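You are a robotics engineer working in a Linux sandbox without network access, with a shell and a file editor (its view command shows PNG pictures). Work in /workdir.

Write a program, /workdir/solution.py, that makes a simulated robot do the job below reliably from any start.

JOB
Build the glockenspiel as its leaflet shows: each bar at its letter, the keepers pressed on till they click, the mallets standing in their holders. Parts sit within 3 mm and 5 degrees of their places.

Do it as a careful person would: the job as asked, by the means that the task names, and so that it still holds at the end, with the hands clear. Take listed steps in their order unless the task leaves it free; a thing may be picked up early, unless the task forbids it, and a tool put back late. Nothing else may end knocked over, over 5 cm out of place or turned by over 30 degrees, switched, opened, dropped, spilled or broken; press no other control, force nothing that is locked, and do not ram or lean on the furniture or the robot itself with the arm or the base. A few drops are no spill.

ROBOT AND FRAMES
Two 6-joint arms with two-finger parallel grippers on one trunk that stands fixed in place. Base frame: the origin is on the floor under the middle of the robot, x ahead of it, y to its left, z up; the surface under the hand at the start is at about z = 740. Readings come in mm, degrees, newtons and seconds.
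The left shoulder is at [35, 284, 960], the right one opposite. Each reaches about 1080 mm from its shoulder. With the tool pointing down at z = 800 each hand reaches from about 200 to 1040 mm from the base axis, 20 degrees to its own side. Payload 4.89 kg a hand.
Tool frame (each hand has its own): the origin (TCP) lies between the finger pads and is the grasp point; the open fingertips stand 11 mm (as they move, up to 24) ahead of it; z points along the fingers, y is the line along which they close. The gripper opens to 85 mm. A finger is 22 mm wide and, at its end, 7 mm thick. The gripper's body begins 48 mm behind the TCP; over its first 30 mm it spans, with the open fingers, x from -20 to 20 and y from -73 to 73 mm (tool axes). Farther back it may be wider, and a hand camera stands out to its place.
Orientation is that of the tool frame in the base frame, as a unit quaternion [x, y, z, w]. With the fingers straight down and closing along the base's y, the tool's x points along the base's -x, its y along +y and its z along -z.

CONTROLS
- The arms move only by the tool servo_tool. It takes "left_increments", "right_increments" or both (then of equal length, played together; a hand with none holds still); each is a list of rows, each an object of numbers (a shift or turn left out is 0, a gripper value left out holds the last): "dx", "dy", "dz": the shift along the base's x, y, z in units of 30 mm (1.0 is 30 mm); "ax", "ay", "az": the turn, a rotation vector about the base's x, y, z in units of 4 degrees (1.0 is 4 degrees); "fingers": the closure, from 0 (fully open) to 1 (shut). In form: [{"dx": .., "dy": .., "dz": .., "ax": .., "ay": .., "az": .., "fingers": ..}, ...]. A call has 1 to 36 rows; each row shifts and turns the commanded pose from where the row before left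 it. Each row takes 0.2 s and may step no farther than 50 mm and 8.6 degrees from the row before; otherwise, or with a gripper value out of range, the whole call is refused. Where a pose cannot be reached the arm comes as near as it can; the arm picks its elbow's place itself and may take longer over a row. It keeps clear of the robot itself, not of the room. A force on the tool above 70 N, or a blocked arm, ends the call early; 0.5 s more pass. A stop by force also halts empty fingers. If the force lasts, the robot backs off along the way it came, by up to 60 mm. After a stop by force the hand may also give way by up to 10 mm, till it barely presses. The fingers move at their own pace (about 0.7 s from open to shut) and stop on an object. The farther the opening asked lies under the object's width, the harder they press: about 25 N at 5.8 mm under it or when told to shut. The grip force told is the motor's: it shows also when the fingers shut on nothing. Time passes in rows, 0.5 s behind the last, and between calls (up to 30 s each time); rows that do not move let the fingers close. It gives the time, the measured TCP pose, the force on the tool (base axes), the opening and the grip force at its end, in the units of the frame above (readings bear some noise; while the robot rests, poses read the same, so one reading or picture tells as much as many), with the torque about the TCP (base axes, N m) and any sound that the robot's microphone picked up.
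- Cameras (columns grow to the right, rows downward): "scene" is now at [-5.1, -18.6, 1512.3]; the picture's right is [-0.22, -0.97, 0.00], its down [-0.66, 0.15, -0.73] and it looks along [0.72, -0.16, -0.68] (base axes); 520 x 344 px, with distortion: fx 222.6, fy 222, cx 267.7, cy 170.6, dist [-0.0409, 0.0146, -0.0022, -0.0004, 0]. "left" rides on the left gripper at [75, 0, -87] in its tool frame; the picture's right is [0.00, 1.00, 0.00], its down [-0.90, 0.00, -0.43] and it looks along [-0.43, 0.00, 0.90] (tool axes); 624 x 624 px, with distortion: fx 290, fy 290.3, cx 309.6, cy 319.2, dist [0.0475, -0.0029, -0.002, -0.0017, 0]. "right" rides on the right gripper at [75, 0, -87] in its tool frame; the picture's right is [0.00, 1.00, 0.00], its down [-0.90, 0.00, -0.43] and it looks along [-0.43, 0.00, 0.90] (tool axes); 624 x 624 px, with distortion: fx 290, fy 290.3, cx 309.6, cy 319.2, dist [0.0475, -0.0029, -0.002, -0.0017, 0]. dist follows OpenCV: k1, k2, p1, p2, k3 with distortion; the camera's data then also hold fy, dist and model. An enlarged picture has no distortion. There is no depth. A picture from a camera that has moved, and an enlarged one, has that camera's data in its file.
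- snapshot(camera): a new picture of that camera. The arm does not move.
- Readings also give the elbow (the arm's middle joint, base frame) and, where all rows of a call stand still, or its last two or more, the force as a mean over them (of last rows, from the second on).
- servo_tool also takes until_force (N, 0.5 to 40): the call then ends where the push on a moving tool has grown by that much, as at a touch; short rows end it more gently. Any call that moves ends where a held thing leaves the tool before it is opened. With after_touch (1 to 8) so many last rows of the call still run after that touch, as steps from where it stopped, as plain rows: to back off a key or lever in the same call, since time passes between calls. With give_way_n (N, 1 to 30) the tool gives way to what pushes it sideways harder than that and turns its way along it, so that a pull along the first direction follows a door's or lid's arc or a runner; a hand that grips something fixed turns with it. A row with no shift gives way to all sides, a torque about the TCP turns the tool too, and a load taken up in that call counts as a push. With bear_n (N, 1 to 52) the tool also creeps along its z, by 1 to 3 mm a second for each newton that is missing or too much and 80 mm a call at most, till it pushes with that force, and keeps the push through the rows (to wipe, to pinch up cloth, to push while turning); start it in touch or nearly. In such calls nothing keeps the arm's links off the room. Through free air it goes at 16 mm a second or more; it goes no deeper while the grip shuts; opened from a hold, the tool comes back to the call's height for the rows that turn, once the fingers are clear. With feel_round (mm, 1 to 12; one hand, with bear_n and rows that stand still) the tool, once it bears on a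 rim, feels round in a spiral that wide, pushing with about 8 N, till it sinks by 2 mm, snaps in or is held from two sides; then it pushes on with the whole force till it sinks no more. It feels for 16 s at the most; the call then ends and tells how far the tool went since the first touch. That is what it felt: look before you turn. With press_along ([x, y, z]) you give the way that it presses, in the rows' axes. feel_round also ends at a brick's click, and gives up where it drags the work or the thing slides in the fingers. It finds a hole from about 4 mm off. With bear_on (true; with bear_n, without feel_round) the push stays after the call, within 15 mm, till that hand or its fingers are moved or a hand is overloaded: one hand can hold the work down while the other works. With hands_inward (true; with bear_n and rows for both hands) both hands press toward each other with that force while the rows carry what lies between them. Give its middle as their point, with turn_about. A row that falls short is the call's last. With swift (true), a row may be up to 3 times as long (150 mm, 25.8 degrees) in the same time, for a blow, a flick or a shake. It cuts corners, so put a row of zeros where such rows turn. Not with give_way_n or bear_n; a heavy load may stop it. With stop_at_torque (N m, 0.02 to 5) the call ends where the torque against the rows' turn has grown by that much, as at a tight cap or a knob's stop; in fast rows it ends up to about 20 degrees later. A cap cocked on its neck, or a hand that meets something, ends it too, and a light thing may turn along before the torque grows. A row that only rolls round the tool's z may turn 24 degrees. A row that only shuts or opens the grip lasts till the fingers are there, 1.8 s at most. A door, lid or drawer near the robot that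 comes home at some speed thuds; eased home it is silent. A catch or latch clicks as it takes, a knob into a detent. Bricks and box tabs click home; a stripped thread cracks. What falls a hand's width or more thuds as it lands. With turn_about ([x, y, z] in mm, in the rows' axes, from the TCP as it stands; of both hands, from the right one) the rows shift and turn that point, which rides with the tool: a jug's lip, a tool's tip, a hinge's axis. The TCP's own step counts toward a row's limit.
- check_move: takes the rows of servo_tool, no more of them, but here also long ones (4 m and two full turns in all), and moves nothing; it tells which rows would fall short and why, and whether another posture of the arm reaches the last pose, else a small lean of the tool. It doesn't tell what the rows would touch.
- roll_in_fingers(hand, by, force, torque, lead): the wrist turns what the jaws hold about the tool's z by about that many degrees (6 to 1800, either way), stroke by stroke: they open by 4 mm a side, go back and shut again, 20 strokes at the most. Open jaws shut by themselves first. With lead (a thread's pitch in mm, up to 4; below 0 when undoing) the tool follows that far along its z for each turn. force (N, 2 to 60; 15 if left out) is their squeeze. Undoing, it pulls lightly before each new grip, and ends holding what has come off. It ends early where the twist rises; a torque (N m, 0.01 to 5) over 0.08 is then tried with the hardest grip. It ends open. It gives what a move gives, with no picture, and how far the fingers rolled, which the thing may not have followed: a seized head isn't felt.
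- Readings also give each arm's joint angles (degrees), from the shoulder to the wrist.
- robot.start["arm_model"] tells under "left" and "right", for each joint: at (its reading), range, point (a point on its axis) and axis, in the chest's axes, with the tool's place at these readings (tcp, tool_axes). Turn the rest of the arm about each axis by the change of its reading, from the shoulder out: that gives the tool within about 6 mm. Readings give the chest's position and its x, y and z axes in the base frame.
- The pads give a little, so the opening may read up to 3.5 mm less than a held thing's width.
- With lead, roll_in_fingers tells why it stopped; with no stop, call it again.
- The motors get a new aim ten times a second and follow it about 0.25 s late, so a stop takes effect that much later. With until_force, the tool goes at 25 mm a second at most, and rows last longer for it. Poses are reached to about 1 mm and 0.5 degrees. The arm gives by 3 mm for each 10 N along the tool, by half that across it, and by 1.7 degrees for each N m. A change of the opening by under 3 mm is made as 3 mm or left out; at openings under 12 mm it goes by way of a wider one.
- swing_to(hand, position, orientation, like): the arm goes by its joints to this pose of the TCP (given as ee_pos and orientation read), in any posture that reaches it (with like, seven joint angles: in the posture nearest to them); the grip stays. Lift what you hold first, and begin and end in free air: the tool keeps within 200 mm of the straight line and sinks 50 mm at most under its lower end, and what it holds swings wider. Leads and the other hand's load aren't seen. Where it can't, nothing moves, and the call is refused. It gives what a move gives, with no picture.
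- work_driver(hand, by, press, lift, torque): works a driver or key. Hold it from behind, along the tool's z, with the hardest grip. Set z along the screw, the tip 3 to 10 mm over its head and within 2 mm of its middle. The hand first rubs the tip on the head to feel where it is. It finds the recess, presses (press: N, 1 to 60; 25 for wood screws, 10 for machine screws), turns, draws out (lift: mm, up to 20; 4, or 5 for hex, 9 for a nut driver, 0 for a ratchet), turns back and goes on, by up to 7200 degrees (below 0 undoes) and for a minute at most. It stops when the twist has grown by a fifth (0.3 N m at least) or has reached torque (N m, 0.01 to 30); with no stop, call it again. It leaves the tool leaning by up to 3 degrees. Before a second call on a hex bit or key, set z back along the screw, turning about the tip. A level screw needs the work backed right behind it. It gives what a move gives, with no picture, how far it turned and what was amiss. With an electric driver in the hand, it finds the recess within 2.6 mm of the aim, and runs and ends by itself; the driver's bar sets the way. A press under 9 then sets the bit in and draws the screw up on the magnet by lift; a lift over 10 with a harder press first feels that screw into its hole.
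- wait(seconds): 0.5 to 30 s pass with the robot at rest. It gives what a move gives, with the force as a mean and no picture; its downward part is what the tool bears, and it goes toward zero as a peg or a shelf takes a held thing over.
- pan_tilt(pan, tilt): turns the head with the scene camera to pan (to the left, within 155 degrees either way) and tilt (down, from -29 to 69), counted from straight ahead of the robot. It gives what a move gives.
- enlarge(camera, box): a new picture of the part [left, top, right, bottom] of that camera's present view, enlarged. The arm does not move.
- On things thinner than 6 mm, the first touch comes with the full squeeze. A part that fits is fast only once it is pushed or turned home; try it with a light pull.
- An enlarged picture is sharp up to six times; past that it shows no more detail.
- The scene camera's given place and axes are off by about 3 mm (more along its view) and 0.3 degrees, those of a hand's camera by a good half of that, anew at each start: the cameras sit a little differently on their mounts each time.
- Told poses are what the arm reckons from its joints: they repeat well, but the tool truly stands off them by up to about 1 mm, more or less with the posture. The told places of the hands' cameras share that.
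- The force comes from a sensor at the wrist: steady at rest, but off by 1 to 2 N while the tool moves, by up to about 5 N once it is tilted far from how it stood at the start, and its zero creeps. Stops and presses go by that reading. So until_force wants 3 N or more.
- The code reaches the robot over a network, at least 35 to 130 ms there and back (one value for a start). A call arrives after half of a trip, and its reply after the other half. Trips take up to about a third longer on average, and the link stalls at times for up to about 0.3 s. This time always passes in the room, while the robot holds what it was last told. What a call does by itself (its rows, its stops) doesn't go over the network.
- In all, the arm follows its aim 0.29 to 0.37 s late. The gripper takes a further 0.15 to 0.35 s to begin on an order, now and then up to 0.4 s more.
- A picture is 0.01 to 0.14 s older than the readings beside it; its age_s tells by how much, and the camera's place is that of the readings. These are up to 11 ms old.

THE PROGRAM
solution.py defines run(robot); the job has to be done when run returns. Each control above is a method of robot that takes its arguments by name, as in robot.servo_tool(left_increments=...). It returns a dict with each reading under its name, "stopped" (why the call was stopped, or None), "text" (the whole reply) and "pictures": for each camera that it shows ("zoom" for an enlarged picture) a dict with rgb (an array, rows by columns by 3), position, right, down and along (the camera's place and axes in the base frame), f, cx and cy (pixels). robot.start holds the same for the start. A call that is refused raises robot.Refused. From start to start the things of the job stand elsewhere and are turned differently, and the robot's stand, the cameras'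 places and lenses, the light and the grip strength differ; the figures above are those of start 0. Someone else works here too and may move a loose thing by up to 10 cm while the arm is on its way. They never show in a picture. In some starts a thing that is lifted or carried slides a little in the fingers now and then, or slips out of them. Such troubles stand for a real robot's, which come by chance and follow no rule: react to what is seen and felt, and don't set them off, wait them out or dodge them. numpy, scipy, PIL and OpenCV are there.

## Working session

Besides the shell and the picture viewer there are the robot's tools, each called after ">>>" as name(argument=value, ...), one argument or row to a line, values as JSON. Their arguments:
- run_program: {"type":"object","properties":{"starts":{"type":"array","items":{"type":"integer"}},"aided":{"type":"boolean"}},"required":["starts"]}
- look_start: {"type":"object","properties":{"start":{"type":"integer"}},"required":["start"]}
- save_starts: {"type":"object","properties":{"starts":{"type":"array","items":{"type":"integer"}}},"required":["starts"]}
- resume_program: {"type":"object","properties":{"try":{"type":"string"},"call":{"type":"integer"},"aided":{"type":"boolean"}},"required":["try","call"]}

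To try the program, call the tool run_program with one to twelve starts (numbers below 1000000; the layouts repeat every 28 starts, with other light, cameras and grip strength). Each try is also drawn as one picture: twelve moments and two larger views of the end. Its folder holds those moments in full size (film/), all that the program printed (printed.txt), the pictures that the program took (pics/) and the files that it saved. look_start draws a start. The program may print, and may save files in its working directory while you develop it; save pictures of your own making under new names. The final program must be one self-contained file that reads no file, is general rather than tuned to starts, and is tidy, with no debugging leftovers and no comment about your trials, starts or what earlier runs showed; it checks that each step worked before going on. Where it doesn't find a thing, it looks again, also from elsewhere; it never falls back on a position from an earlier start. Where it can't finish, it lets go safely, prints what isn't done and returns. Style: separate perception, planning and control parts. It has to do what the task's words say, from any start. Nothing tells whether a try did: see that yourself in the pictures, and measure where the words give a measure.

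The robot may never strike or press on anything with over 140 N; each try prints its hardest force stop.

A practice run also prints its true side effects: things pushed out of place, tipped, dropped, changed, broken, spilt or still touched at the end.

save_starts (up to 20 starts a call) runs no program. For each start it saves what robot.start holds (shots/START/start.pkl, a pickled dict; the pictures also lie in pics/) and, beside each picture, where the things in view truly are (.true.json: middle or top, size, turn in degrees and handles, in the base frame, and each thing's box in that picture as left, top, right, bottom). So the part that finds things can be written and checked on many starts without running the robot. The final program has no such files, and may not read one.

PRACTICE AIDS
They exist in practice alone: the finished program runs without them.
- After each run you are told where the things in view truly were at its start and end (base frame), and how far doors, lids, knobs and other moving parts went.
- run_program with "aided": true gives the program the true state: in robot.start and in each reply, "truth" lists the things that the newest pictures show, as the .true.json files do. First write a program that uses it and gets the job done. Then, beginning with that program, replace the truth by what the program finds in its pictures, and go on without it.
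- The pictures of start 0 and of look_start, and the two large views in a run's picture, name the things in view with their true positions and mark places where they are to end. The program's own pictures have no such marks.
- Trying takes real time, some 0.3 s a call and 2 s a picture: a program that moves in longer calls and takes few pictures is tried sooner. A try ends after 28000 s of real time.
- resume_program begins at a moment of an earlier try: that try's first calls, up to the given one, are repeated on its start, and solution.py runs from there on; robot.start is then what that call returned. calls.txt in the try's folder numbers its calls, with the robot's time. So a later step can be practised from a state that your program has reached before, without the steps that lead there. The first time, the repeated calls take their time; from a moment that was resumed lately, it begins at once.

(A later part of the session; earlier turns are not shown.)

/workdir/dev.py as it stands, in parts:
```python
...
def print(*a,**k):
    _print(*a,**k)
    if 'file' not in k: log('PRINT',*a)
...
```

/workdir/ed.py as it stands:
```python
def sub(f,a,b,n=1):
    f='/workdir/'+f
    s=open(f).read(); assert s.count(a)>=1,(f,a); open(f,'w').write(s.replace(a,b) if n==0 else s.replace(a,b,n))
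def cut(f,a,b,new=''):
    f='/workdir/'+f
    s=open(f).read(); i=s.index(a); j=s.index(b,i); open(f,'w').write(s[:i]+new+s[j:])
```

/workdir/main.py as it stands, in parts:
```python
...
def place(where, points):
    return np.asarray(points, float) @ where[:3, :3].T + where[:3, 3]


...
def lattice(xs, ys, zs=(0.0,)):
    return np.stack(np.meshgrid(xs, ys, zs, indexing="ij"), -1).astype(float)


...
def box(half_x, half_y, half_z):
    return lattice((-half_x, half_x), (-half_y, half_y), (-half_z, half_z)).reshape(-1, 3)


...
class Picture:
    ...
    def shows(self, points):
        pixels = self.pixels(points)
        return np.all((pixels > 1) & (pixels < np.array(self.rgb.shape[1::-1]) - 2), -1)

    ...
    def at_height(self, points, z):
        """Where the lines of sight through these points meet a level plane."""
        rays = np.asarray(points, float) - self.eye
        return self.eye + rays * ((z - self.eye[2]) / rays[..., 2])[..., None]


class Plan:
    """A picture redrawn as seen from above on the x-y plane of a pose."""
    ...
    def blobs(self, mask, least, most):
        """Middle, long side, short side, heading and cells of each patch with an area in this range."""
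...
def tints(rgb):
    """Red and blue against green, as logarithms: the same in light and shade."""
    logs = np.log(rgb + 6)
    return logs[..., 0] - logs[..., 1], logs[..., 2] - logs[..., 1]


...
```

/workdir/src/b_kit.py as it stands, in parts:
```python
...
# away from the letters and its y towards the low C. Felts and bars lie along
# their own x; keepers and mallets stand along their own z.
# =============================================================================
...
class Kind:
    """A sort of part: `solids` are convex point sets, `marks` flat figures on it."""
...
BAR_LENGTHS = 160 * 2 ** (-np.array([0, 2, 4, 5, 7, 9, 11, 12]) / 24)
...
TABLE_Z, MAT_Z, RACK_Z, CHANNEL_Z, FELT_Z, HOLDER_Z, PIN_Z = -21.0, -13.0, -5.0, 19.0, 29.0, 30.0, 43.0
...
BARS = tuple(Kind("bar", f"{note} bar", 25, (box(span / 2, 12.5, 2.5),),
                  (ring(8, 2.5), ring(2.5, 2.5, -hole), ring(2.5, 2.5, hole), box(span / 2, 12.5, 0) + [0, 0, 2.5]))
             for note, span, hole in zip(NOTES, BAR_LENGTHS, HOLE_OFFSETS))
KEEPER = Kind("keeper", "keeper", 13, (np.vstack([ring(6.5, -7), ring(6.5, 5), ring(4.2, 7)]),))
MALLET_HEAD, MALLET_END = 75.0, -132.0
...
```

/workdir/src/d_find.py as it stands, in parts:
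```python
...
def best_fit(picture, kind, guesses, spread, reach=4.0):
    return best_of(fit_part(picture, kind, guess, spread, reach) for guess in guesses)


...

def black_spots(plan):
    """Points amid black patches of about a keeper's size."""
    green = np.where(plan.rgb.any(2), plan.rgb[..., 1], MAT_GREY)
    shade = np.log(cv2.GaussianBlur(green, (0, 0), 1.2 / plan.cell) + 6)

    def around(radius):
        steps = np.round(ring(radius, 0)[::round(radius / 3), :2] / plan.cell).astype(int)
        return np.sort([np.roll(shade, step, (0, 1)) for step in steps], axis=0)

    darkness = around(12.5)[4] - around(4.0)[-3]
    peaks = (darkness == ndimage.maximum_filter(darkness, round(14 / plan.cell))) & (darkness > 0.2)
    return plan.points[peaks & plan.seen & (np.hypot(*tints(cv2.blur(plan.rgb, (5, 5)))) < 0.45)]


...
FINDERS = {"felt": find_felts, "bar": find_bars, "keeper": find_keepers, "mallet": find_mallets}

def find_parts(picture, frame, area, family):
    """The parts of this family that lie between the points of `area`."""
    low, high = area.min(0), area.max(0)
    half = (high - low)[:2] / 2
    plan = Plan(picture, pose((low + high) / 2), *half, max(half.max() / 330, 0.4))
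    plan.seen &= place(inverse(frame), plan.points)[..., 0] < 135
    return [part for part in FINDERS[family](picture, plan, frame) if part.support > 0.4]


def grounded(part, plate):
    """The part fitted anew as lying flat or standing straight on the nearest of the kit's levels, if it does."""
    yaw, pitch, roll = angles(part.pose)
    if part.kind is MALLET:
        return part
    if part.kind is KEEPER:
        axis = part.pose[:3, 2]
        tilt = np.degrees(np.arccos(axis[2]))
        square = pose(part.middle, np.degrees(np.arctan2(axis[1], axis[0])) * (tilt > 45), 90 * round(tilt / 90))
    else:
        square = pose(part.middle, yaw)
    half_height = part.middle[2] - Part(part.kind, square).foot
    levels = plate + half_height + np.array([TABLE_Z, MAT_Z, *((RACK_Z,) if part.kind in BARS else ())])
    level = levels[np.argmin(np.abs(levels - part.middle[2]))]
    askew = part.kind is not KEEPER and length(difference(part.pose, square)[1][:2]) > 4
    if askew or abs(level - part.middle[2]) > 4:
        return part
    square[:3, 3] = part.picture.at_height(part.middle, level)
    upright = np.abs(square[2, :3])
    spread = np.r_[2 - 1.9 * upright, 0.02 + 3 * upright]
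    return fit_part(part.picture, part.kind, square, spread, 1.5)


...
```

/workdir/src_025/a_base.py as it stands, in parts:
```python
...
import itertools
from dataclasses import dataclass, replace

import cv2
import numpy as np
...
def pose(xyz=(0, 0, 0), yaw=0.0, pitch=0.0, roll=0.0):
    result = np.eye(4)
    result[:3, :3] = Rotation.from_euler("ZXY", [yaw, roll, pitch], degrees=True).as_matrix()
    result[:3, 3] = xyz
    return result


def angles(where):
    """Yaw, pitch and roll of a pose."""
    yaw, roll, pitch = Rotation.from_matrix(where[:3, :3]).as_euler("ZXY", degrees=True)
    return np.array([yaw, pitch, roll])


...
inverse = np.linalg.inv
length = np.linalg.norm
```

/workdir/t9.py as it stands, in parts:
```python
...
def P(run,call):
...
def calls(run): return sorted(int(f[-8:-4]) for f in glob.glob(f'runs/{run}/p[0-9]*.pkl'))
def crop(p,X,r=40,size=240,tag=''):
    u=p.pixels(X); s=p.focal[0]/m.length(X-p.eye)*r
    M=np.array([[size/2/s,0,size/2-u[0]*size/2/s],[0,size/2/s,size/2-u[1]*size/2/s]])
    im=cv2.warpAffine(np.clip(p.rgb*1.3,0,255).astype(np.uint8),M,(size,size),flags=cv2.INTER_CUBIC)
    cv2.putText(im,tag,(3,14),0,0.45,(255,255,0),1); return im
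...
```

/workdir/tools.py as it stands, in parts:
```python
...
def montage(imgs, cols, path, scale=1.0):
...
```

```bash
cd /workdir && cat mk.py dev.py drop.py e0.py e5.py e6.py mo.py t9.py t19.py t14.py ed.py lg.sh sm.sh
```

```text
import sys,glob,base64,re,pickle
parts=[open(f).read() for f in sorted(glob.glob('/workdir/src/[a-z]_*.py'))]
open('/workdir/main.py','w').write(''.join(parts))
if len(sys.argv)>1: parts.append('\n\n'+open('/workdir/dev.py').read())
if len(sys.argv)>2:
    table={}
    for run,call in zip(sys.argv[2::2],sys.argv[3::2]):
        call=int(call); d=f'/workdir/runs/{run}'
        sc=max(k for k in [int(f.split('_')[-1][:-4]) for f in glob.glob(f'{d}/state_*.pkl')] if k<=call)
        line=[l for l in open(f'{d}/calls.txt') if l.split() and l.split()[0]==str(call)][0]
        t=float(re.findall(r'[\d.]+',line)[-1]) if not re.search(r't ?=? ?([\d.]+)',line) else float(re.search(r't ?=? ?([\d.]+)',line)[1])
        table[t]=(call,open(f'{d}/state_{sc}.pkl','rb').read(),open(f'{d}/start.pkl','rb').read())
    print(list(table))
    parts.append(f'''
import base64
TABLE=pickle.loads(base64.b64decode({base64.b64encode(pickle.dumps(table))!r}))
_run=run
def run(robot):
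    global STATE,START
    CALLS[0],STATE,START=TABLE[min(TABLE,key=lambda t:abs(t-robot.start['t']))]; STATE=pickle.loads(STATE); START=pickle.loads(START)
    for v in START['pictures'].values(): v['rgb']=np.zeros((*v['rgb'].shape[:2],3),np.uint8)
    _run(robot)
_Hinit=Hand.__init__
def hinit(s,robot,side):
    now=robot.start; robot.start=START; _Hinit(s,robot,side); robot.start=now
    s.reading=robot.r.wait(seconds=0.5); CALLS[0]+=1
Hand.__init__=hinit
def prep(s):
    s.frame=STATE['frame']; s.loose[:]=[Part(KINDS[k],p,q) for k,p,q in STATE['loose']]; s.rack_slots=STATE['slots']; s.filled[:]=list(SEATS[:STATE['filled']]); s.planner.balls=[place(q.pose,(0,0,75)) for q in s.filled if q.kind is MALLET]
    s.hand=max(s.hands.values(),key=lambda h:h.pose[0,3])
    for k,h in s.hands.items(): h.mount,h.gains=STATE['cal'][k]
    global SEATS_LEFT
    SEATS_LEFT=[globals().get('NSEATS',99)]
Builder.prepare=prep
_fill=Builder.fill
def fill1(s,seat):
    if seat not in s.filled and SEATS_LEFT[0]>0: SEATS_LEFT[0]-=1; _fill(s,seat)
Builder.fill=fill1
''')
if len(sys.argv)>1: parts.append(open(sys.argv[1]).read())
open('/workdir/solution.py','w').write(''.join(parts))
import pickle, sys, os, traceback
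from PIL import Image
np.set_printoptions(precision=2,suppress=True,linewidth=250)
def show(p): return np.r_[p[:3,3],angles(p)]
LOG=open('log.txt','w'); CALLS=[0]; B=[None]; NP=[0]
def log(*a): print('[%d]'%CALLS[0],*a,file=LOG,flush=True)
def loc(p):
    import warnings
    with warnings.catch_warnings():
        warnings.simplefilter('ignore'); return show(inverse(B[0].frame)@p)
class Proxy:
    def __init__(s,r): s.r=r; s.start=r.start; s.Refused=r.Refused
    def __getattr__(s,n):
        f=getattr(s.r,n)
        def g(**k):
            rep=f(**k); CALLS[0]+=1
            if n=='servo_tool':
                side='left' if 'left_increments' in k else 'right'; rows=k[side+'_increments']
                opts={a:b for a,b in k.items() if 'increments' not in a and a!='press_along'}
                extra=[l for l in rep['text'].split('\n') if l and not l.startswith(('t:','left_','right_','chest','head','right joints','left joints'))]
                if opts or extra or (len(rows)==1 and 'fingers' in rows[0]):
                    h=B[0].hands[side]; h.reading=rep
                    log('    ',side[0],len(rows),opts,loc(h.pose),'F',h.force,'T',h.torque*10,'gap',h.gap,rep[side+'_gripper_force'],' | '.join(extra)[:330])
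            return rep
        return g
def overlay(part,tag,guess=None):
    p=part.picture; im=np.clip(p.rgb*1.2,0,255).astype(np.uint8).copy()
    for w,c in ((guess,(255,0,255)),(part.pose,(0,255,0))):
        if w is None: continue
        for u in p.pixels(place(w,outline(p,part.kind,w)[0])): cv2.circle(im,(int(round(u[0])),int(round(u[1]))),1,c,-1)
    cv2.putText(im,'%d %s %.2f'%(CALLS[0],tag,part.support),(5,22),0,0.7,(255,255,0),2)
    Image.fromarray(im).save('o%04d_%s.jpg'%(CALLS[0],tag),quality=85)
_fit=fit_part
def fit_part(picture,kind,guess,spread,reach=4.0):
    part=_fit(picture,kind,guess,spread,reach); who=sys._getframe(1).f_code.co_name
    if who in ('take','carry','sits','grounded','fit_held'):
        d=inverse(guess)@part.pose
        log('  fit',who,kind.name,'s%.2f'%part.support,loc(part.pose),'d',np.r_[d[:3,3],Rotation.from_matrix(d[:3,:3]).as_rotvec(degrees=True)],'off %.1f'%offset(part,guess))
        overlay(part,who,guess)
    return part
_fme=fit_mallet_end
def fit_mallet_end(picture,guess):
    part=_fme(picture,guess); d=inverse(guess)@part.pose
    log('  fit end s%.2f'%part.support,loc(part.pose),'d',np.r_[d[:3,3],Rotation.from_matrix(d[:3,:3]).as_rotvec(degrees=True)],'tip',loc(part.pose@pose((0,0,MALLET_END)))[:3])
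    overlay(replace(part,kind=MALLET_FOOT),'end',guess); return part
def wrap(name,before=None,after=None):
    f=getattr(Builder,name)
    def g(s,*a,**k):
        if before: before(s,*a)
        r=f(s,*a,**k)
        if after: after(s,r,*a)
        return r
    setattr(Builder,name,g)
_init=Builder.__init__
def init(s,robot):
    B[0]=s; st=dict(globals().get('START',robot.start)); st.pop('truth',None)
    st['pictures']={k:{**v,'rgb':np.zeros((*np.shape(v['rgb'])[:2],1),np.uint8)[:,:,:0]} for k,v in st['pictures'].items()}
    pickle.dump(st,open('start.pkl','wb')); _init(s,Proxy(robot))
Builder.__init__=init
def save(s,seat):
    log('SEAT',seat.name,'t',s.hand.reading['t'])
    pickle.dump(dict(frame=s.frame,loose=[(KINDS.index(p.kind),p.pose,p.support) for p in s.loose],slots=s.rack_slots,filled=len(s.filled),hand=s.hand.side,
        cal={k:(h.mount,h.gains) for k,h in s.hands.items()}),open('state_%d.pkl'%CALLS[0],'wb'))
KINDS=[FELT,*BARS,KEEPER,MALLET]
wrap('fill',save)
wrap('take',lambda s,m,*a: log('  take',m.hand.side,'cost %.0f'%m.cost,loc(m.start@m.hold),'->',loc(m.end@m.hold)))
wrap('calibrate_camera',None,lambda s,r,h: log('cal',h.side,h.mount,h.gains,show(s.frame)))
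wrap('track',None,lambda s,r,*a: log('  track',r,show(s.frame)[:4]))
wrap('examine',None,lambda s,r,h: log('  examine',h.kind.name,loc(h.pose)[:3],'s%.2f'%h.support,'->',r and loc(r.pose)))
_print=print
def print(*a,**k):
    _print(*a,**k)
    if 'file' not in k: log('PRINT',*a)
_move=Hand.move
def mv(s,*a,**k):
    _move(s,*a,**k)
    lag=s.pose[:3,3]-s.reach.drawn_in(a[-1])[:3,3]
    if length(lag)>2.5 and sys._getframe(1).f_code.co_name!='release': log('     lag',lag,'spare %.0f %.0f'%(s.reach.spare(a[-1]),s.reach.spare(s.pose)),s.reading[s.side+'_joint angles'])
Hand.move=mv
_look=Hand.look
def lk(s,pts):
    p=_look(s,pts); Image.fromarray(np.clip(p.rgb*1.2,0,255).astype(np.uint8)).save('p%04d.jpg'%CALLS[0],quality=85)
    pickle.dump((p.told,p.camera,p.focal,p.middle,s.gains,B[0].frame,s.pose),open('p%04d.pkl'%CALLS[0],'wb')); return p
Hand.look=lk
RNG=[None]; DROP=[None]
_play=Hand.play
def play(s,rows,**o):
    who=[f.name for f in traceback.extract_stack()]
    if DROP[0] is not None and 'carry' in who and len(rows)>3 and B[0].held:
        n=max(2,int(DROP[0]*len(rows))); DROP[0]=None
        rows=[dict(r) for r in rows[:n+3]]; rows[max(n-2,0)]['fingers']=1-(B[0].held.kind.width+6)/85
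        _play(s,rows); log('PRINT DEVDROP at',loc(s.pose),'row',n)
        _play(s,[{'fingers':1}]); s.reading['stopped']='dev drop'; return True
    return _play(s,rows,**o)
Hand.play=play
_fill2=Builder.fill
def fill2(s,seat):
    if seat in s.filled: return
    if RNG[0] is None: RNG[0]=np.random.default_rng(int(abs(s.frame[1,3])*1000)+SEED)
    DROP[0]=RNG[0].uniform(0.15,1) if RNG[0].random()<PDROP else None
    _fill2(s,seat)
Builder.fill=fill2
_loc=Builder.locate; MISS=[0]
def loc2(s,seat,near):
    if MISS[0]>=2: raise Trouble('dev: given up')
    try: return _loc(s,seat,near)
    except Trouble as t:
        MISS[0]+='to be seen' in str(t); raise
Builder.locate=loc2

NSEATS=1; TRIES=6
SEED=1; PDROP=0.25; TRIES=8
RNG=[None]; DROP=[None]
_play=Hand.play
def play(s,rows,**o):
    who=[f.name for f in traceback.extract_stack()]
    if DROP[0] is not None and 'carry' in who and len(rows)>3 and B[0].held:
        n=max(2,int(DROP[0]*len(rows))); DROP[0]=None
        rows=[dict(r) for r in rows[:n+3]]; rows[max(n-2,0)]['fingers']=1-(B[0].held.kind.width+6)/85
        _play(s,rows); log('PRINT DEVDROP at',loc(s.pose),'row',n)
        _play(s,[{'fingers':1}]); s.reading['stopped']='dev drop'; return True
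    return _play(s,rows,**o)
Hand.play=play
_fill2=Builder.fill
def fill2(s,seat):
    if seat in s.filled: return
    if RNG[0] is None: RNG[0]=np.random.default_rng(int(abs(s.frame[1,3])*1000)+SEED)
    DROP[0]=RNG[0].uniform(0.15,1) if RNG[0].random()<PDROP else None
    _fill2(s,seat)
Builder.fill=fill2
_loc=Builder.locate; MISS=[0]
def loc2(s,seat,near):
    if MISS[0]>=2: raise Trouble('dev: given up')
    try: return _loc(s,seat,near)
    except Trouble as t:
        MISS[0]+='to be seen' in str(t); raise
Builder.locate=loc2
from tools import *
import sys
ims=[]
for a in sys.argv[1:]:
    if '_start' in a: run=a; continue
    if a.startswith('p'): f=f'runs/{run}/p{int(a[1:]):04d}.jpg'
    elif a.startswith('f'): f=sorted(glob.glob(f'runs/{run}/film/*'))[int(a[1:])]
    else: f=sorted(glob.glob(f'runs/{run}/o{int(a):04d}_*.jpg'))[0]
    im=np.array(Image.open(f))[:,:,:3]
    ims.append(cv2.resize(im,(624,int(624*im.shape[0]/im.shape[1]))))
montage(ims,3 if len(ims) in (3,5,6) else min(4,len(ims)),'v/a.png',0.7 if len(ims) in (4,7,8) else 0.9)
from tools import *
import main as m, sys
def P(run,call):
    told,cam,focal,mid,gains,frame,hand=pickle.load(open(f'runs/{run}/p{call:04d}.pkl','rb'))
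    en=[int(l.split()[0]) for l in open(f'runs/{run}/calls.txt') if 'enlarge' in l]
    fs=sorted(glob.glob(f'runs/{run}/pics/*zoom.png'),key=lambda f:int(os.path.basename(f).split('_')[0]))
    i=len(fs)-len(en)+en.index(call) if call in en else -1
    p=m.Picture.__new__(m.Picture); p.told,p.camera,p.focal,p.middle,p.distortion=told,cam,focal,mid,np.zeros(5)
    p.rgb=np.array(Image.open(f'runs/{run}/p{call:04d}.jpg')).astype(np.float32)/1.2
    if i>=0:
        d=loadpic('runs/'+run,os.path.basename(fs[i])[:-4])
        if np.allclose(d['position'],told[:3,3],atol=0.01) and abs(d['f']-focal[0])<0.01: p.rgb=(d['rgb']*gains).astype(np.float32)
    p.frame,p.hand=frame,hand
    return p
def calls(run): return sorted(int(f[-8:-4]) for f in glob.glob(f'runs/{run}/p[0-9]*.pkl'))
def crop(p,X,r=40,size=240,tag=''):
    u=p.pixels(X); s=p.focal[0]/m.length(X-p.eye)*r
    M=np.array([[size/2/s,0,size/2-u[0]*size/2/s],[0,size/2/s,size/2-u[1]*size/2/s]])
    im=cv2.warpAffine(np.clip(p.rgb*1.3,0,255).astype(np.uint8),M,(size,size),flags=cv2.INTER_CUBIC)
    cv2.putText(im,tag,(3,14),0,0.45,(255,255,0),1); return im
if __name__=='__main__':
    run=sys.argv[1]; L=np.array(sys.argv[2:5],float); ims=[]
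    for c in calls(run):
        if not int(sys.argv[5])<=c<=int(sys.argv[6]): continue
        p=P(run,c); X=m.place(p.frame,L)
        if p.shows(X):
            area=m.box(60,60,0)+X
            ps=m.find_parts(p,p.frame,area,['keeper'])
            print(c,round(p.focal[0]/m.length(X-p.eye),1),[(m.place(m.inverse(p.frame),q.middle).round(),round(q.support,2)) for q in ps])
            ims.append(crop(p,X,tag=str(c)))
    montage(ims,7,'v/a.png')
from t9 import *
import warnings; warnings.simplefilter('ignore')
loc=lambda p,w:np.r_[m.place(m.inverse(p.frame),w[:3,3]),m.angles(m.inverse(p.frame)@w)].round(1)
ims=[]
for a in sys.argv[1:]:
    if '_start' in a: run=a; continue
    c,x,y,z=map(int,a.split(','))
    p=P(run,c); area=m.box(90,90,0)+m.place(p.frame,(x,y,z))
    low,high=area.min(0),area.max(0); half=(high-low)[:2]/2
    plan=m.Plan(p,m.pose((low+high)/2),*half,0.4)
    im=np.clip(p.rgb*1.2,0,255).astype(np.uint8).copy()
    for q in m.FINDERS[os.environ.get('FAM','bar')](p,plan,p.frame):
        print(run,c,q.kind.name,loc(p,q.pose),'%.2f'%q.support)
        for u in p.pixels(m.place(q.pose,m.outline(p,q.kind,q.pose)[0])): cv2.circle(im,(int(round(u[0])),int(round(u[1]))),1,(0,255,0),-1)
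    ims.append(im)
montage(ims,3,'v/a.png',0.8)
from t9 import *
import time,warnings
warnings.simplefilter('ignore')
np.set_printoptions(precision=0,suppress=True,linewidth=200)
class H: pass
KINDS=[m.FELT,*m.BARS,m.KEEPER,m.MALLET]
for a in sys.argv[1:]:
    if '_start' in a:
        run=a; st=pickle.load(open(f'runs/{run}/start.pkl','rb')); hands=[]
        for s in ('right','left'):
            h=H(); h.side=s; h.reach=m.Reach(st['arm_model'][s],np.array(st['chest position'])); hands.append(h)
        continue
    c,x,y=map(int,a.split(','))
    sc=max(k for k in [int(f.split('_')[-1][:-4]) for f in glob.glob(f'runs/{run}/state_*.pkl')] if k<=c)
    S=pickle.load(open(f'runs/{run}/state_{sc}.pkl','rb')); seat=m.SEATS[S['filled']]
    p=P(run,c); X=m.place(p.frame,(x,y,0)); loc=lambda w:np.r_[m.place(m.inverse(p.frame),w[:3,3]),m.angles(m.inverse(p.frame)@w)]
    r=seat.kind.size/2+25; t=time.time()
    qs=m.find_parts(p,p.frame,m.box(r,r,0)+X,seat.kind.family)
    q0=min([q for q in qs if q.kind is seat.kind],key=lambda q:m.length(q.middle-X)); q=m.grounded(q0,p.frame[2,3]); t1=time.time()
    loose=[m.Part(KINDS[k],w) for k,w,_ in S['loose'] if KINDS[k] is not seat.kind]+[o for o in qs if o is not q0]
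    pl=m.Planner(hands,loose,list(m.SEATS[:S['filled']]))
    mv=pl.to_seat(q,p.frame,seat); what='seat'
    if not mv: mv=pl.to_spot(q,p.frame,seat,m.free_spots(seat.kind,p.frame,S['slots'],loose)); what='spot'
    print(run,c,seat.name,loc(q.pose),'%.2f'%q.support,what,mv and (mv.hand.side,round(mv.cost),round(float(mv.slack),1),str(mv.hold[:3,3]),str(loc(mv.start@mv.hold)),str(loc(mv.end@mv.hold))),'%.1f+%.1fs'%(t1-t,time.time()-t1))
def sub(f,a,b,n=1):
    f='/workdir/'+f
    s=open(f).read(); assert s.count(a)>=1,(f,a); open(f,'w').write(s.replace(a,b) if n==0 else s.replace(a,b,n))
def cut(f,a,b,new=''):
    f='/workdir/'+f
    s=open(f).read(); i=s.index(a); j=s.index(b,i); open(f,'w').write(s[:i]+new+s[j:])
#!/bin/bash
# lg.sh run from to
awk -v a=$2 -v b=$3 '{n=substr($1,2)+0; if(n>=a&&n<=b) print}' runs/$1/log.txt | sed -E "s/stopped in row ([0-9]+) \([a-z ]+\): the force on the tool changed[^|]*/STOP\1/; s/ +/ /g; s/\[ /[/g; s/ \]/]/g; s/'until_force'/uf/; s/\.([0-9])[0-9]/.\1/g" | cut -c1-${4:-240}
#!/bin/bash
# sm.sh run from to : short summary
./lg.sh $1 $2 $3 400 | grep -E "SEAT|PRINT|examine| take |STOP|stopped" | grep -v "fit take" | sed -E "s/(-?[0-9]+)\.[0-9]*([] ])/\1\2/g; s/keeper //; s/ T \[[^]]*\]//" | cut -c1-${4:-130}
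```

```bash
cd /workdir && python3 mk.py && ls runs/033_start17/p01[3-7]*.jpg | tr '\n' ' ' | sed 's#runs/033_start17/##g'; python3 mo.py 033_start17 p139 f-1 033_start20 p141 033_start22 p121 033_start24 p364 f-1
```

```text
p0139.jpg p0141.jpg p0143.jpg p0146.jpg p0148.jpg p0151.jpg p0153.jpg p0155.jpg p0157.jpg p0159.jpg p0161.jpg p0163.jpg p0166.jpg p0168.jpg p0170.jpg p0172.jpg p0175.jpg p0177.jpg p0179.jpg 
```

View /workdir/v/a.png

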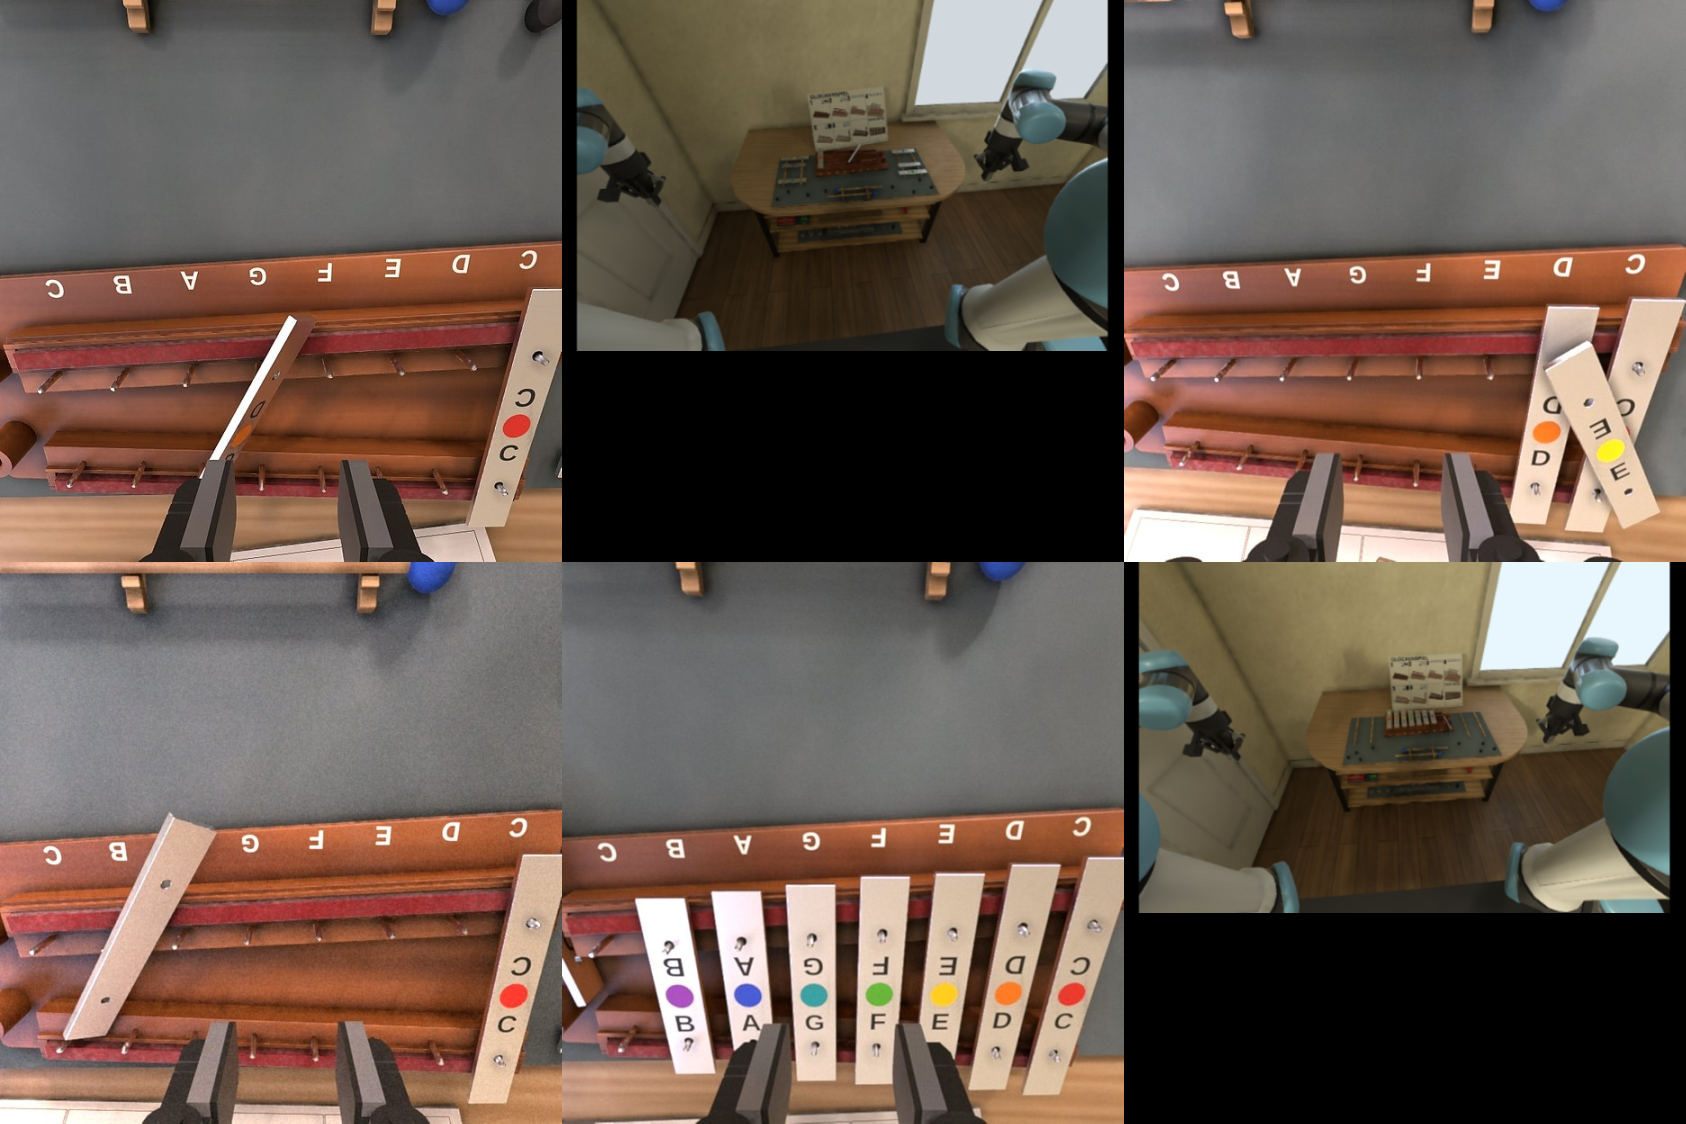

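```bash
cd /workdir && cat > t21.py <<'EOF'
from t9 import *
ims=[]
for a in sys.argv[1:]:
    if '_start' in a: run=a; continue
    c0,c1,x,y,z=map(int,a.split(','))
    n=0
    for c in calls(run):
        if not c0<=c<=c1: continue
        p=P(run,c); X=m.place(p.frame,(x,y,z))
        if p.shows(X+m.box(30,30,0)).all(): ims.append(crop(p,X,r=95,size=270,tag=str(c))); n+=1
        if n==6: break
    while len(ims)%6: ims.append(ims[-1]*0)
montage(ims,6,'v/a.png')
EOF
python3 t21.py 033_start17 139,179,-3,-30,41 033_start20 141,182,5,130,40 033_start22 121,159,-34,-81,38 033_start24 364,403,-43,-166,11
```

```text
(no output)
```

View /workdir/v/a.png

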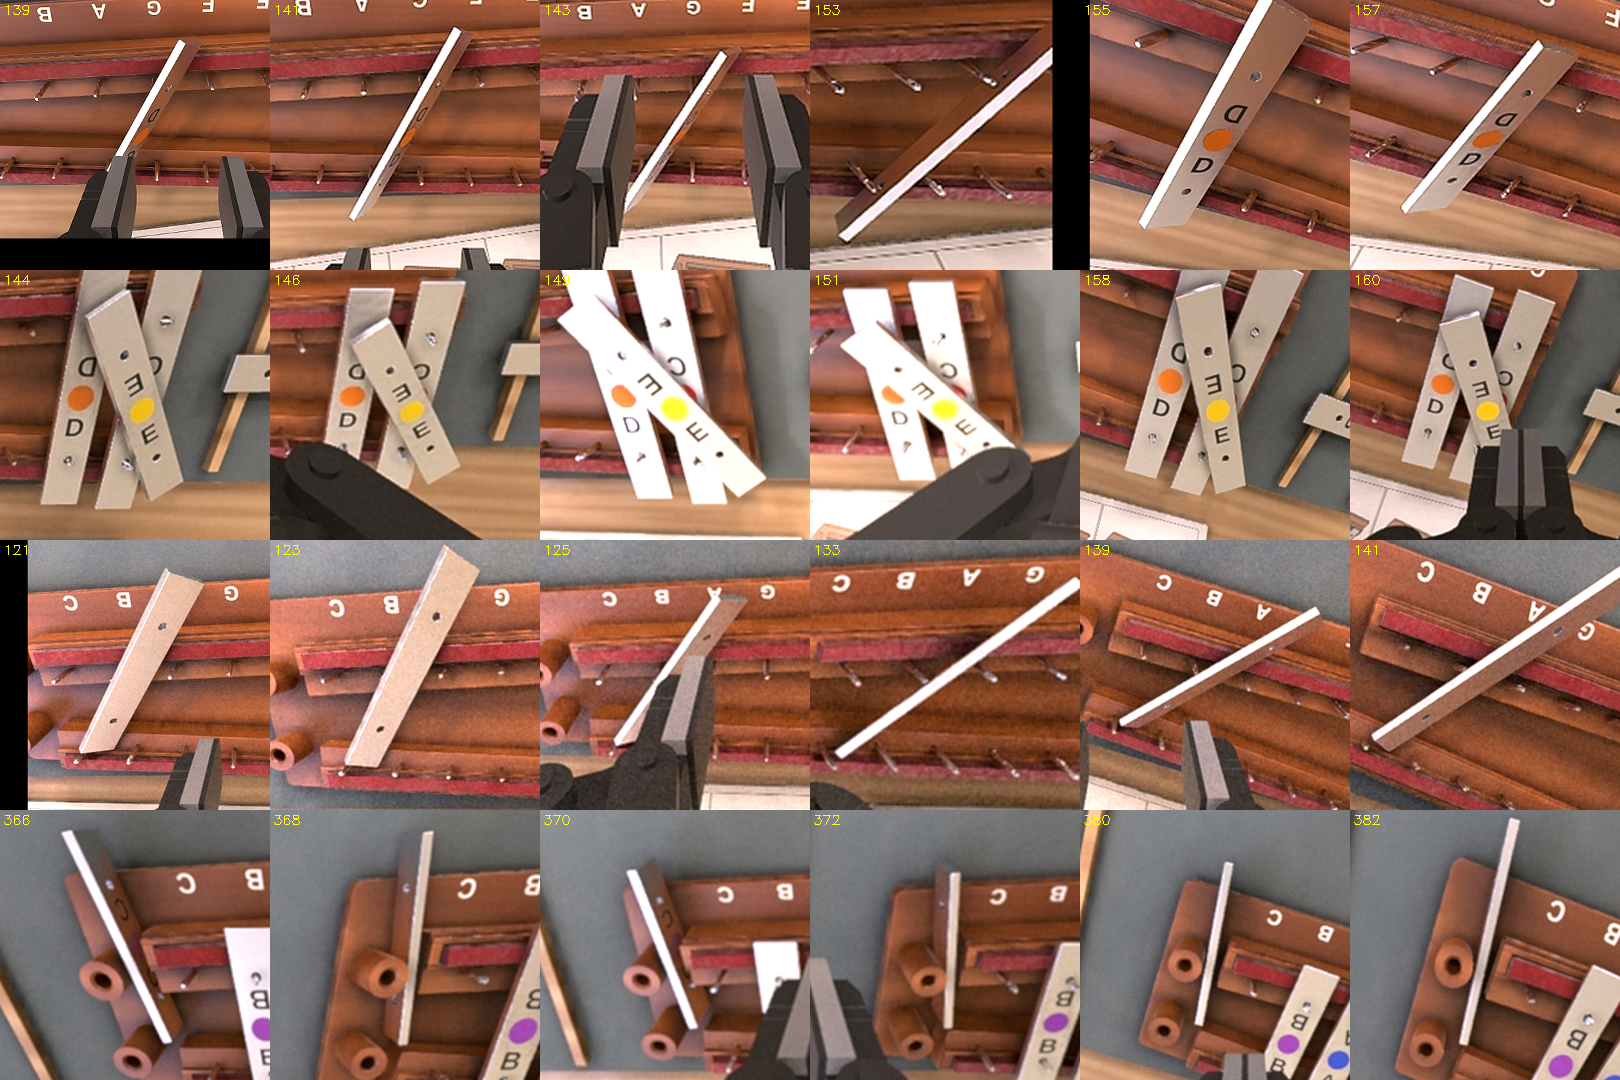

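```bash
cd /workdir && cp -r src src_033 && cat > p1.py <<'EOF'
from ed import *
# ---- kit
sub('src/b_kit.py','''KEEPER = Kind(''','''ON_EDGE = {bar: Kind("edge", bar.name, 5, (box(span / 2, 2.5, 12.5),), (box(span / 2, 2.5, 0) + [0, 0, 12.5],))
           for bar, span in zip(BARS, BAR_LENGTHS)}
KEEPER = Kind(''')
sub('src/b_kit.py','''# their own x; keepers and mallets stand along their own z.''','''# their own x; keepers and mallets stand along their own z. A bar that has come
# to stand on its edge counts as a kind of its own, with its face towards y.''')
# ---- finder
sub('src/d_find.py','''def black_spots(plan):''','''def find_on_edge(picture, plan, frame, kind):
    """A bar on its edge shows as a narrow shining strip; its length tells how far off it is."""
    green = plan.rgb[..., 1]
    beside = cv2.morphologyEx(green, cv2.MORPH_OPEN, np.ones((round(12 / plan.cell),) * 2))
    shining = (green > 1.35 * beside + 15) & (np.hypot(*tints(plan.rgb)) < 0.35)
    for middle, long, short, heading, _ in plan.blobs(shining, 300, 2000):
        top = picture.eye + (middle - picture.eye) * kind.size / long
        if short < 10 and TABLE_Z < top[2] - frame[2, 3] < PIN_Z + 40:
            guesses = [pose(top, heading, 0, roll) @ pose((0, 0, -12.5)) for roll in (0, -20, 20)]
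            yield best_fit(picture, kind, guesses, (4, 3, 10, 10, 2, 3))


def dot_contrast(picture, bar):
    """How plainly the picture shows a coloured dot on this face of a bar on its edge."""
    plan = Plan(picture, bar @ pose((0, 2.5, 0), roll=-90), 30, 5, 1.0)
    colours = np.median(np.stack(tints(plan.rgb), -1), axis=1)
    return length(np.median(colours[26:35], axis=0) - np.median(np.r_[colours[:18], colours[-18:]], axis=0))


def black_spots(plan):''')
cut('src/d_find.py','def find_parts(picture','def grounded','''def find_parts(picture, frame, area, kind):
    """The parts of this kind's family that lie between the points of `area`."""
    low, high = area.min(0), area.max(0)
    half = (high - low)[:2] / 2
    plan = Plan(picture, pose((low + high) / 2), *half, max(half.max() / 330, 0.4))
    plan.seen &= place(inverse(frame), plan.points)[..., 0] < 135
    finder = FINDERS.get(kind.family, partial(find_on_edge, kind=kind))
    return [part for part in finder(picture, plan, frame) if part.support > 0.4]


''')
sub('src/a_base.py','from dataclasses import dataclass, replace\n','from dataclasses import dataclass, replace\nfrom functools import partial\n')
EOF
python3 p1.py && python3 mk.py && cat > t22.py <<'EOF'
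from t9 import *
import warnings; warnings.simplefilter('ignore')
loc=lambda p,w:np.r_[m.place(m.inverse(p.frame),w[:3,3]),m.angles(m.inverse(p.frame)@w)].round(1)
np.set_printoptions(suppress=True,linewidth=200)
for a in sys.argv[1:]:
    if '_start' in a: run=a; continue
    c0,c1,k=map(int,a.split(','))
    for c in calls(run):
        if not c0<=c<=c1: continue
        p=P(run,c); centre=p.at_height(m.place(p.camera,[0,0,100]),p.frame[2,3])
        for q in m.find_parts(p,p.frame,m.box(170,210,0)+centre,m.ON_EDGE[m.BARS[k]]):
            print(run,c,loc(p,q.pose),'%.2f'%q.support,'dots %.2f %.2f'%tuple(m.dot_contrast(p,q.pose@m.pose(yaw=y)) for y in (0,180)))
EOF
python3 t22.py 033_start17 139,179,1 033_start22 121,159,1 033_start24 364,403,7 033_start20 141,182,2
```

```text
033_start17 141 [103.2  57.7  19.3  97.6   1.7 -30. ] 0.53 dots 0.03 0.00
033_start17 155 [131.9  59.4 -12.5  99.2  -2.2 -27.6] 0.56 dots 0.03 0.00
033_start17 157 [121.4  51.  -18.8  96.    1.6  44.2] 0.57 dots 0.00 0.01
033_start17 159 [ 28.3  -2.7 -14.9 151.3   1.4 -31.8] 0.69 dots 0.02 0.01
033_start22 139 [-35.5 -81.9  31.8 143.5  -0.2 -25.2] 0.98 dots 0.03 0.03
033_start24 368 [ -21.8 -333.5   77.8  179.8   -4.2    6.6] 0.64 dots 0.01 0.01
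033_start24 370 [ -43.5 -163.1   18.8 -170.2    3.     1.6] 0.67 dots 0.33 0.31
033_start24 372 [ -46.3 -165.1   17.6 -171.9   -1.5  -21.1] 0.81 dots 0.01 0.03
033_start24 380 [ -40.7 -167.2    5.7 -172.3    5.2    3.5] 0.73 dots 0.00 0.03
033_start24 384 [-117.3 -248.3   54.9  179.8    2.9   19.3] 0.62 dots 0.02 0.05
```

```bash
cd /workdir && cat > t23.py <<'EOF'
from t9 import *
ims=[]
for a in sys.argv[1:]:
    if '_start' in a: run=a; continue
    c=int(a)
    p=P(run,c); centre=p.at_height(m.place(p.camera,[0,0,100]),p.frame[2,3])
    plan=m.Plan(p,m.pose(centre),170,210,0.64)
    green=plan.rgb[...,1]
    beside=cv2.morphologyEx(green,cv2.MORPH_OPEN,np.ones((round(12/plan.cell),)*2))
    sh=(green>1.35*beside+15)&(np.hypot(*m.tints(plan.rgb))<0.35)
    im=np.clip(plan.rgb,0,255).astype(np.uint8); im2=im.copy(); im2[sh]=(0,255,0)
    ims+= [im2]
montage(ims,4,'v/a.png',0.65)
EOF
python3 t23.py 033_start17 141 153 155 159 033_start22 123 133 141 033_start24 366
```

```text
(no output)
```

View /workdir/v/a.png

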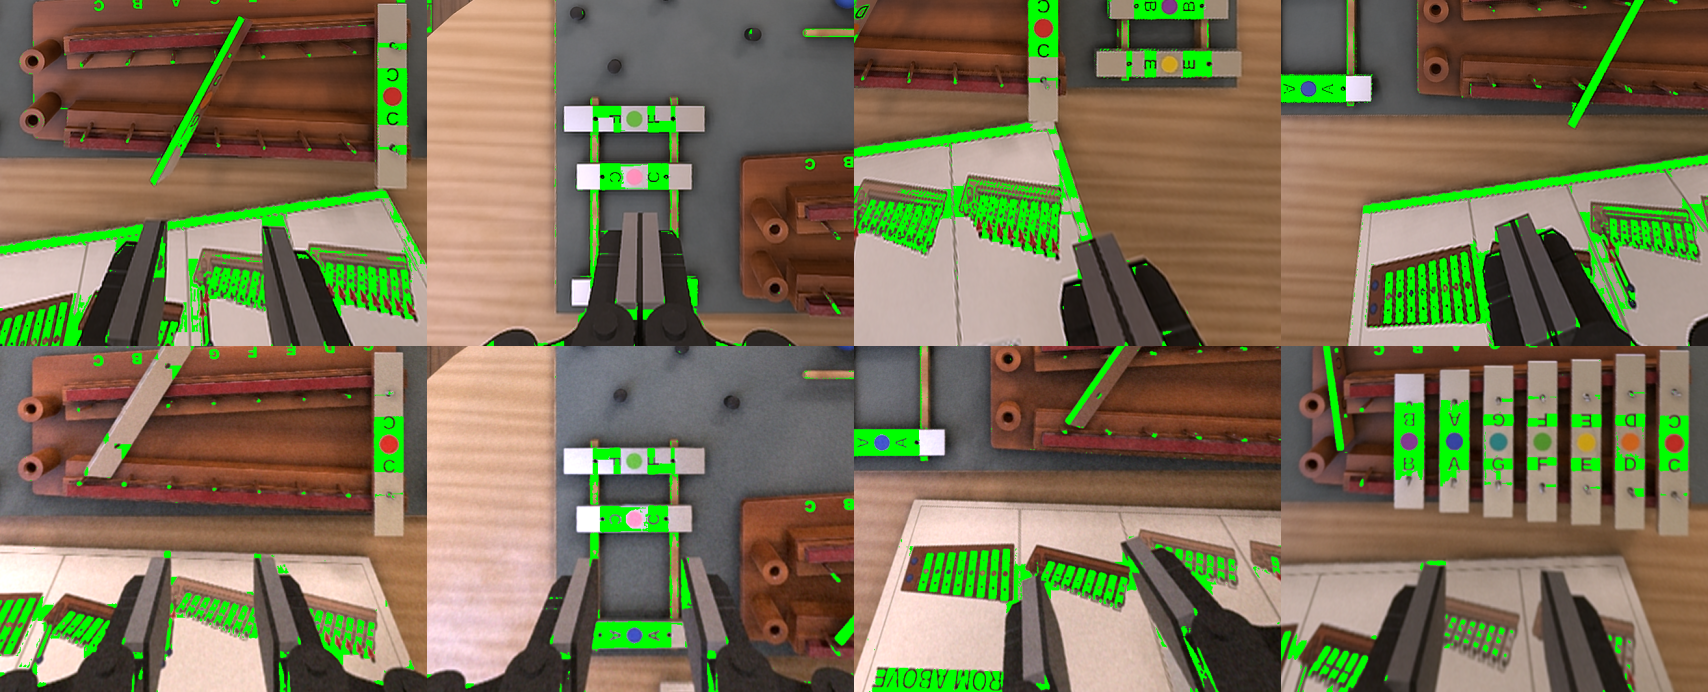

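```bash
cd /workdir && cat > p1.py <<'EOF'
from ed import *
cut('src/d_find.py','def find_on_edge','def dot_contrast','''def find_on_edge(picture, plan, frame, kind):
    """A bar on its edge shows as a narrow shining strip; its length tells how far off it is."""
    green = plan.rgb[..., 1]
    beside = cv2.morphologyEx(green, cv2.MORPH_OPEN, np.ones((round(10 / plan.cell),) * 2))
    shining = (green > 1.3 * beside + 15) & (np.hypot(*tints(plan.rgb)) < 0.35)
    shining = ndimage.binary_opening(shining, iterations=round(1.5 / plan.cell))
    for middle, long, short, heading, _ in plan.blobs(shining, 300, 2000):
        top = picture.eye + (middle - picture.eye) * kind.size / long
        if short < 10 and TABLE_Z < top[2] - frame[2, 3] < PIN_Z + 40:
            guesses = [pose(top, heading, 0, roll) @ pose((0, 0, -12.5)) for roll in (0, -20, 20)]
            bar = best_fit(picture, kind, guesses, (4, 3, 10, 10, 2, 3))
            lines = place(bar.pose, lattice(np.linspace(-50, 50, 30), (-6, 0, 6), (12.5,))[:, :, 0])
            left, centre, right = np.median(picture.colours(lines)[..., 1], axis=0)
            if bar.support > 0.65 and centre > 1.25 * max(left, right):
                yield bar


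''')
EOF
python3 p1.py && python3 mk.py && sed -i 's/centre=p.at_height(m.place(p.camera,\[0,0,100\]),p.frame\[2,3\])/centre=p.at_height(m.place(p.hand,[-75+42,0,111-300]),p.frame[2,3])/' t22.py t23.py && python3 t22.py 033_start17 139,179,1 033_start22 121,159,1 033_start24 364,403,7 033_start20 141,182,2
```

```text
033_start17 141 [ -1.5 -33.7  33.1 151.5   2.1 -13.5] 0.91 dots 0.03 0.00
033_start17 155 [ 13.5 -59.8 -25.9 151.6   2.6   8.6] 0.88 dots 0.02 0.01
033_start17 161 [  1.5 -17.5  24.1 151.5  -0.7 -35.6] 0.92 dots 0.06 0.02
033_start22 139 [-35.5 -81.9  31.8 143.5  -0.1 -25.2] 0.98 dots 0.03 0.03
033_start22 141 [-37.  -84.9  37.5 144.5  -3.6 -23.2] 0.71 dots 0.01 0.01
033_start24 366 [ -43.9 -160.2   25.5 -171.     2.     2. ] 0.75 dots 0.17 0.46
033_start24 380 [ -40.7 -167.2    5.7 -172.3    5.1    3.5] 0.73 dots 0.00 0.03
033_start24 382 [ -42.6 -166.    11.6 -172.2    0.4   -1.7] 0.75 dots 0.04 0.01
```

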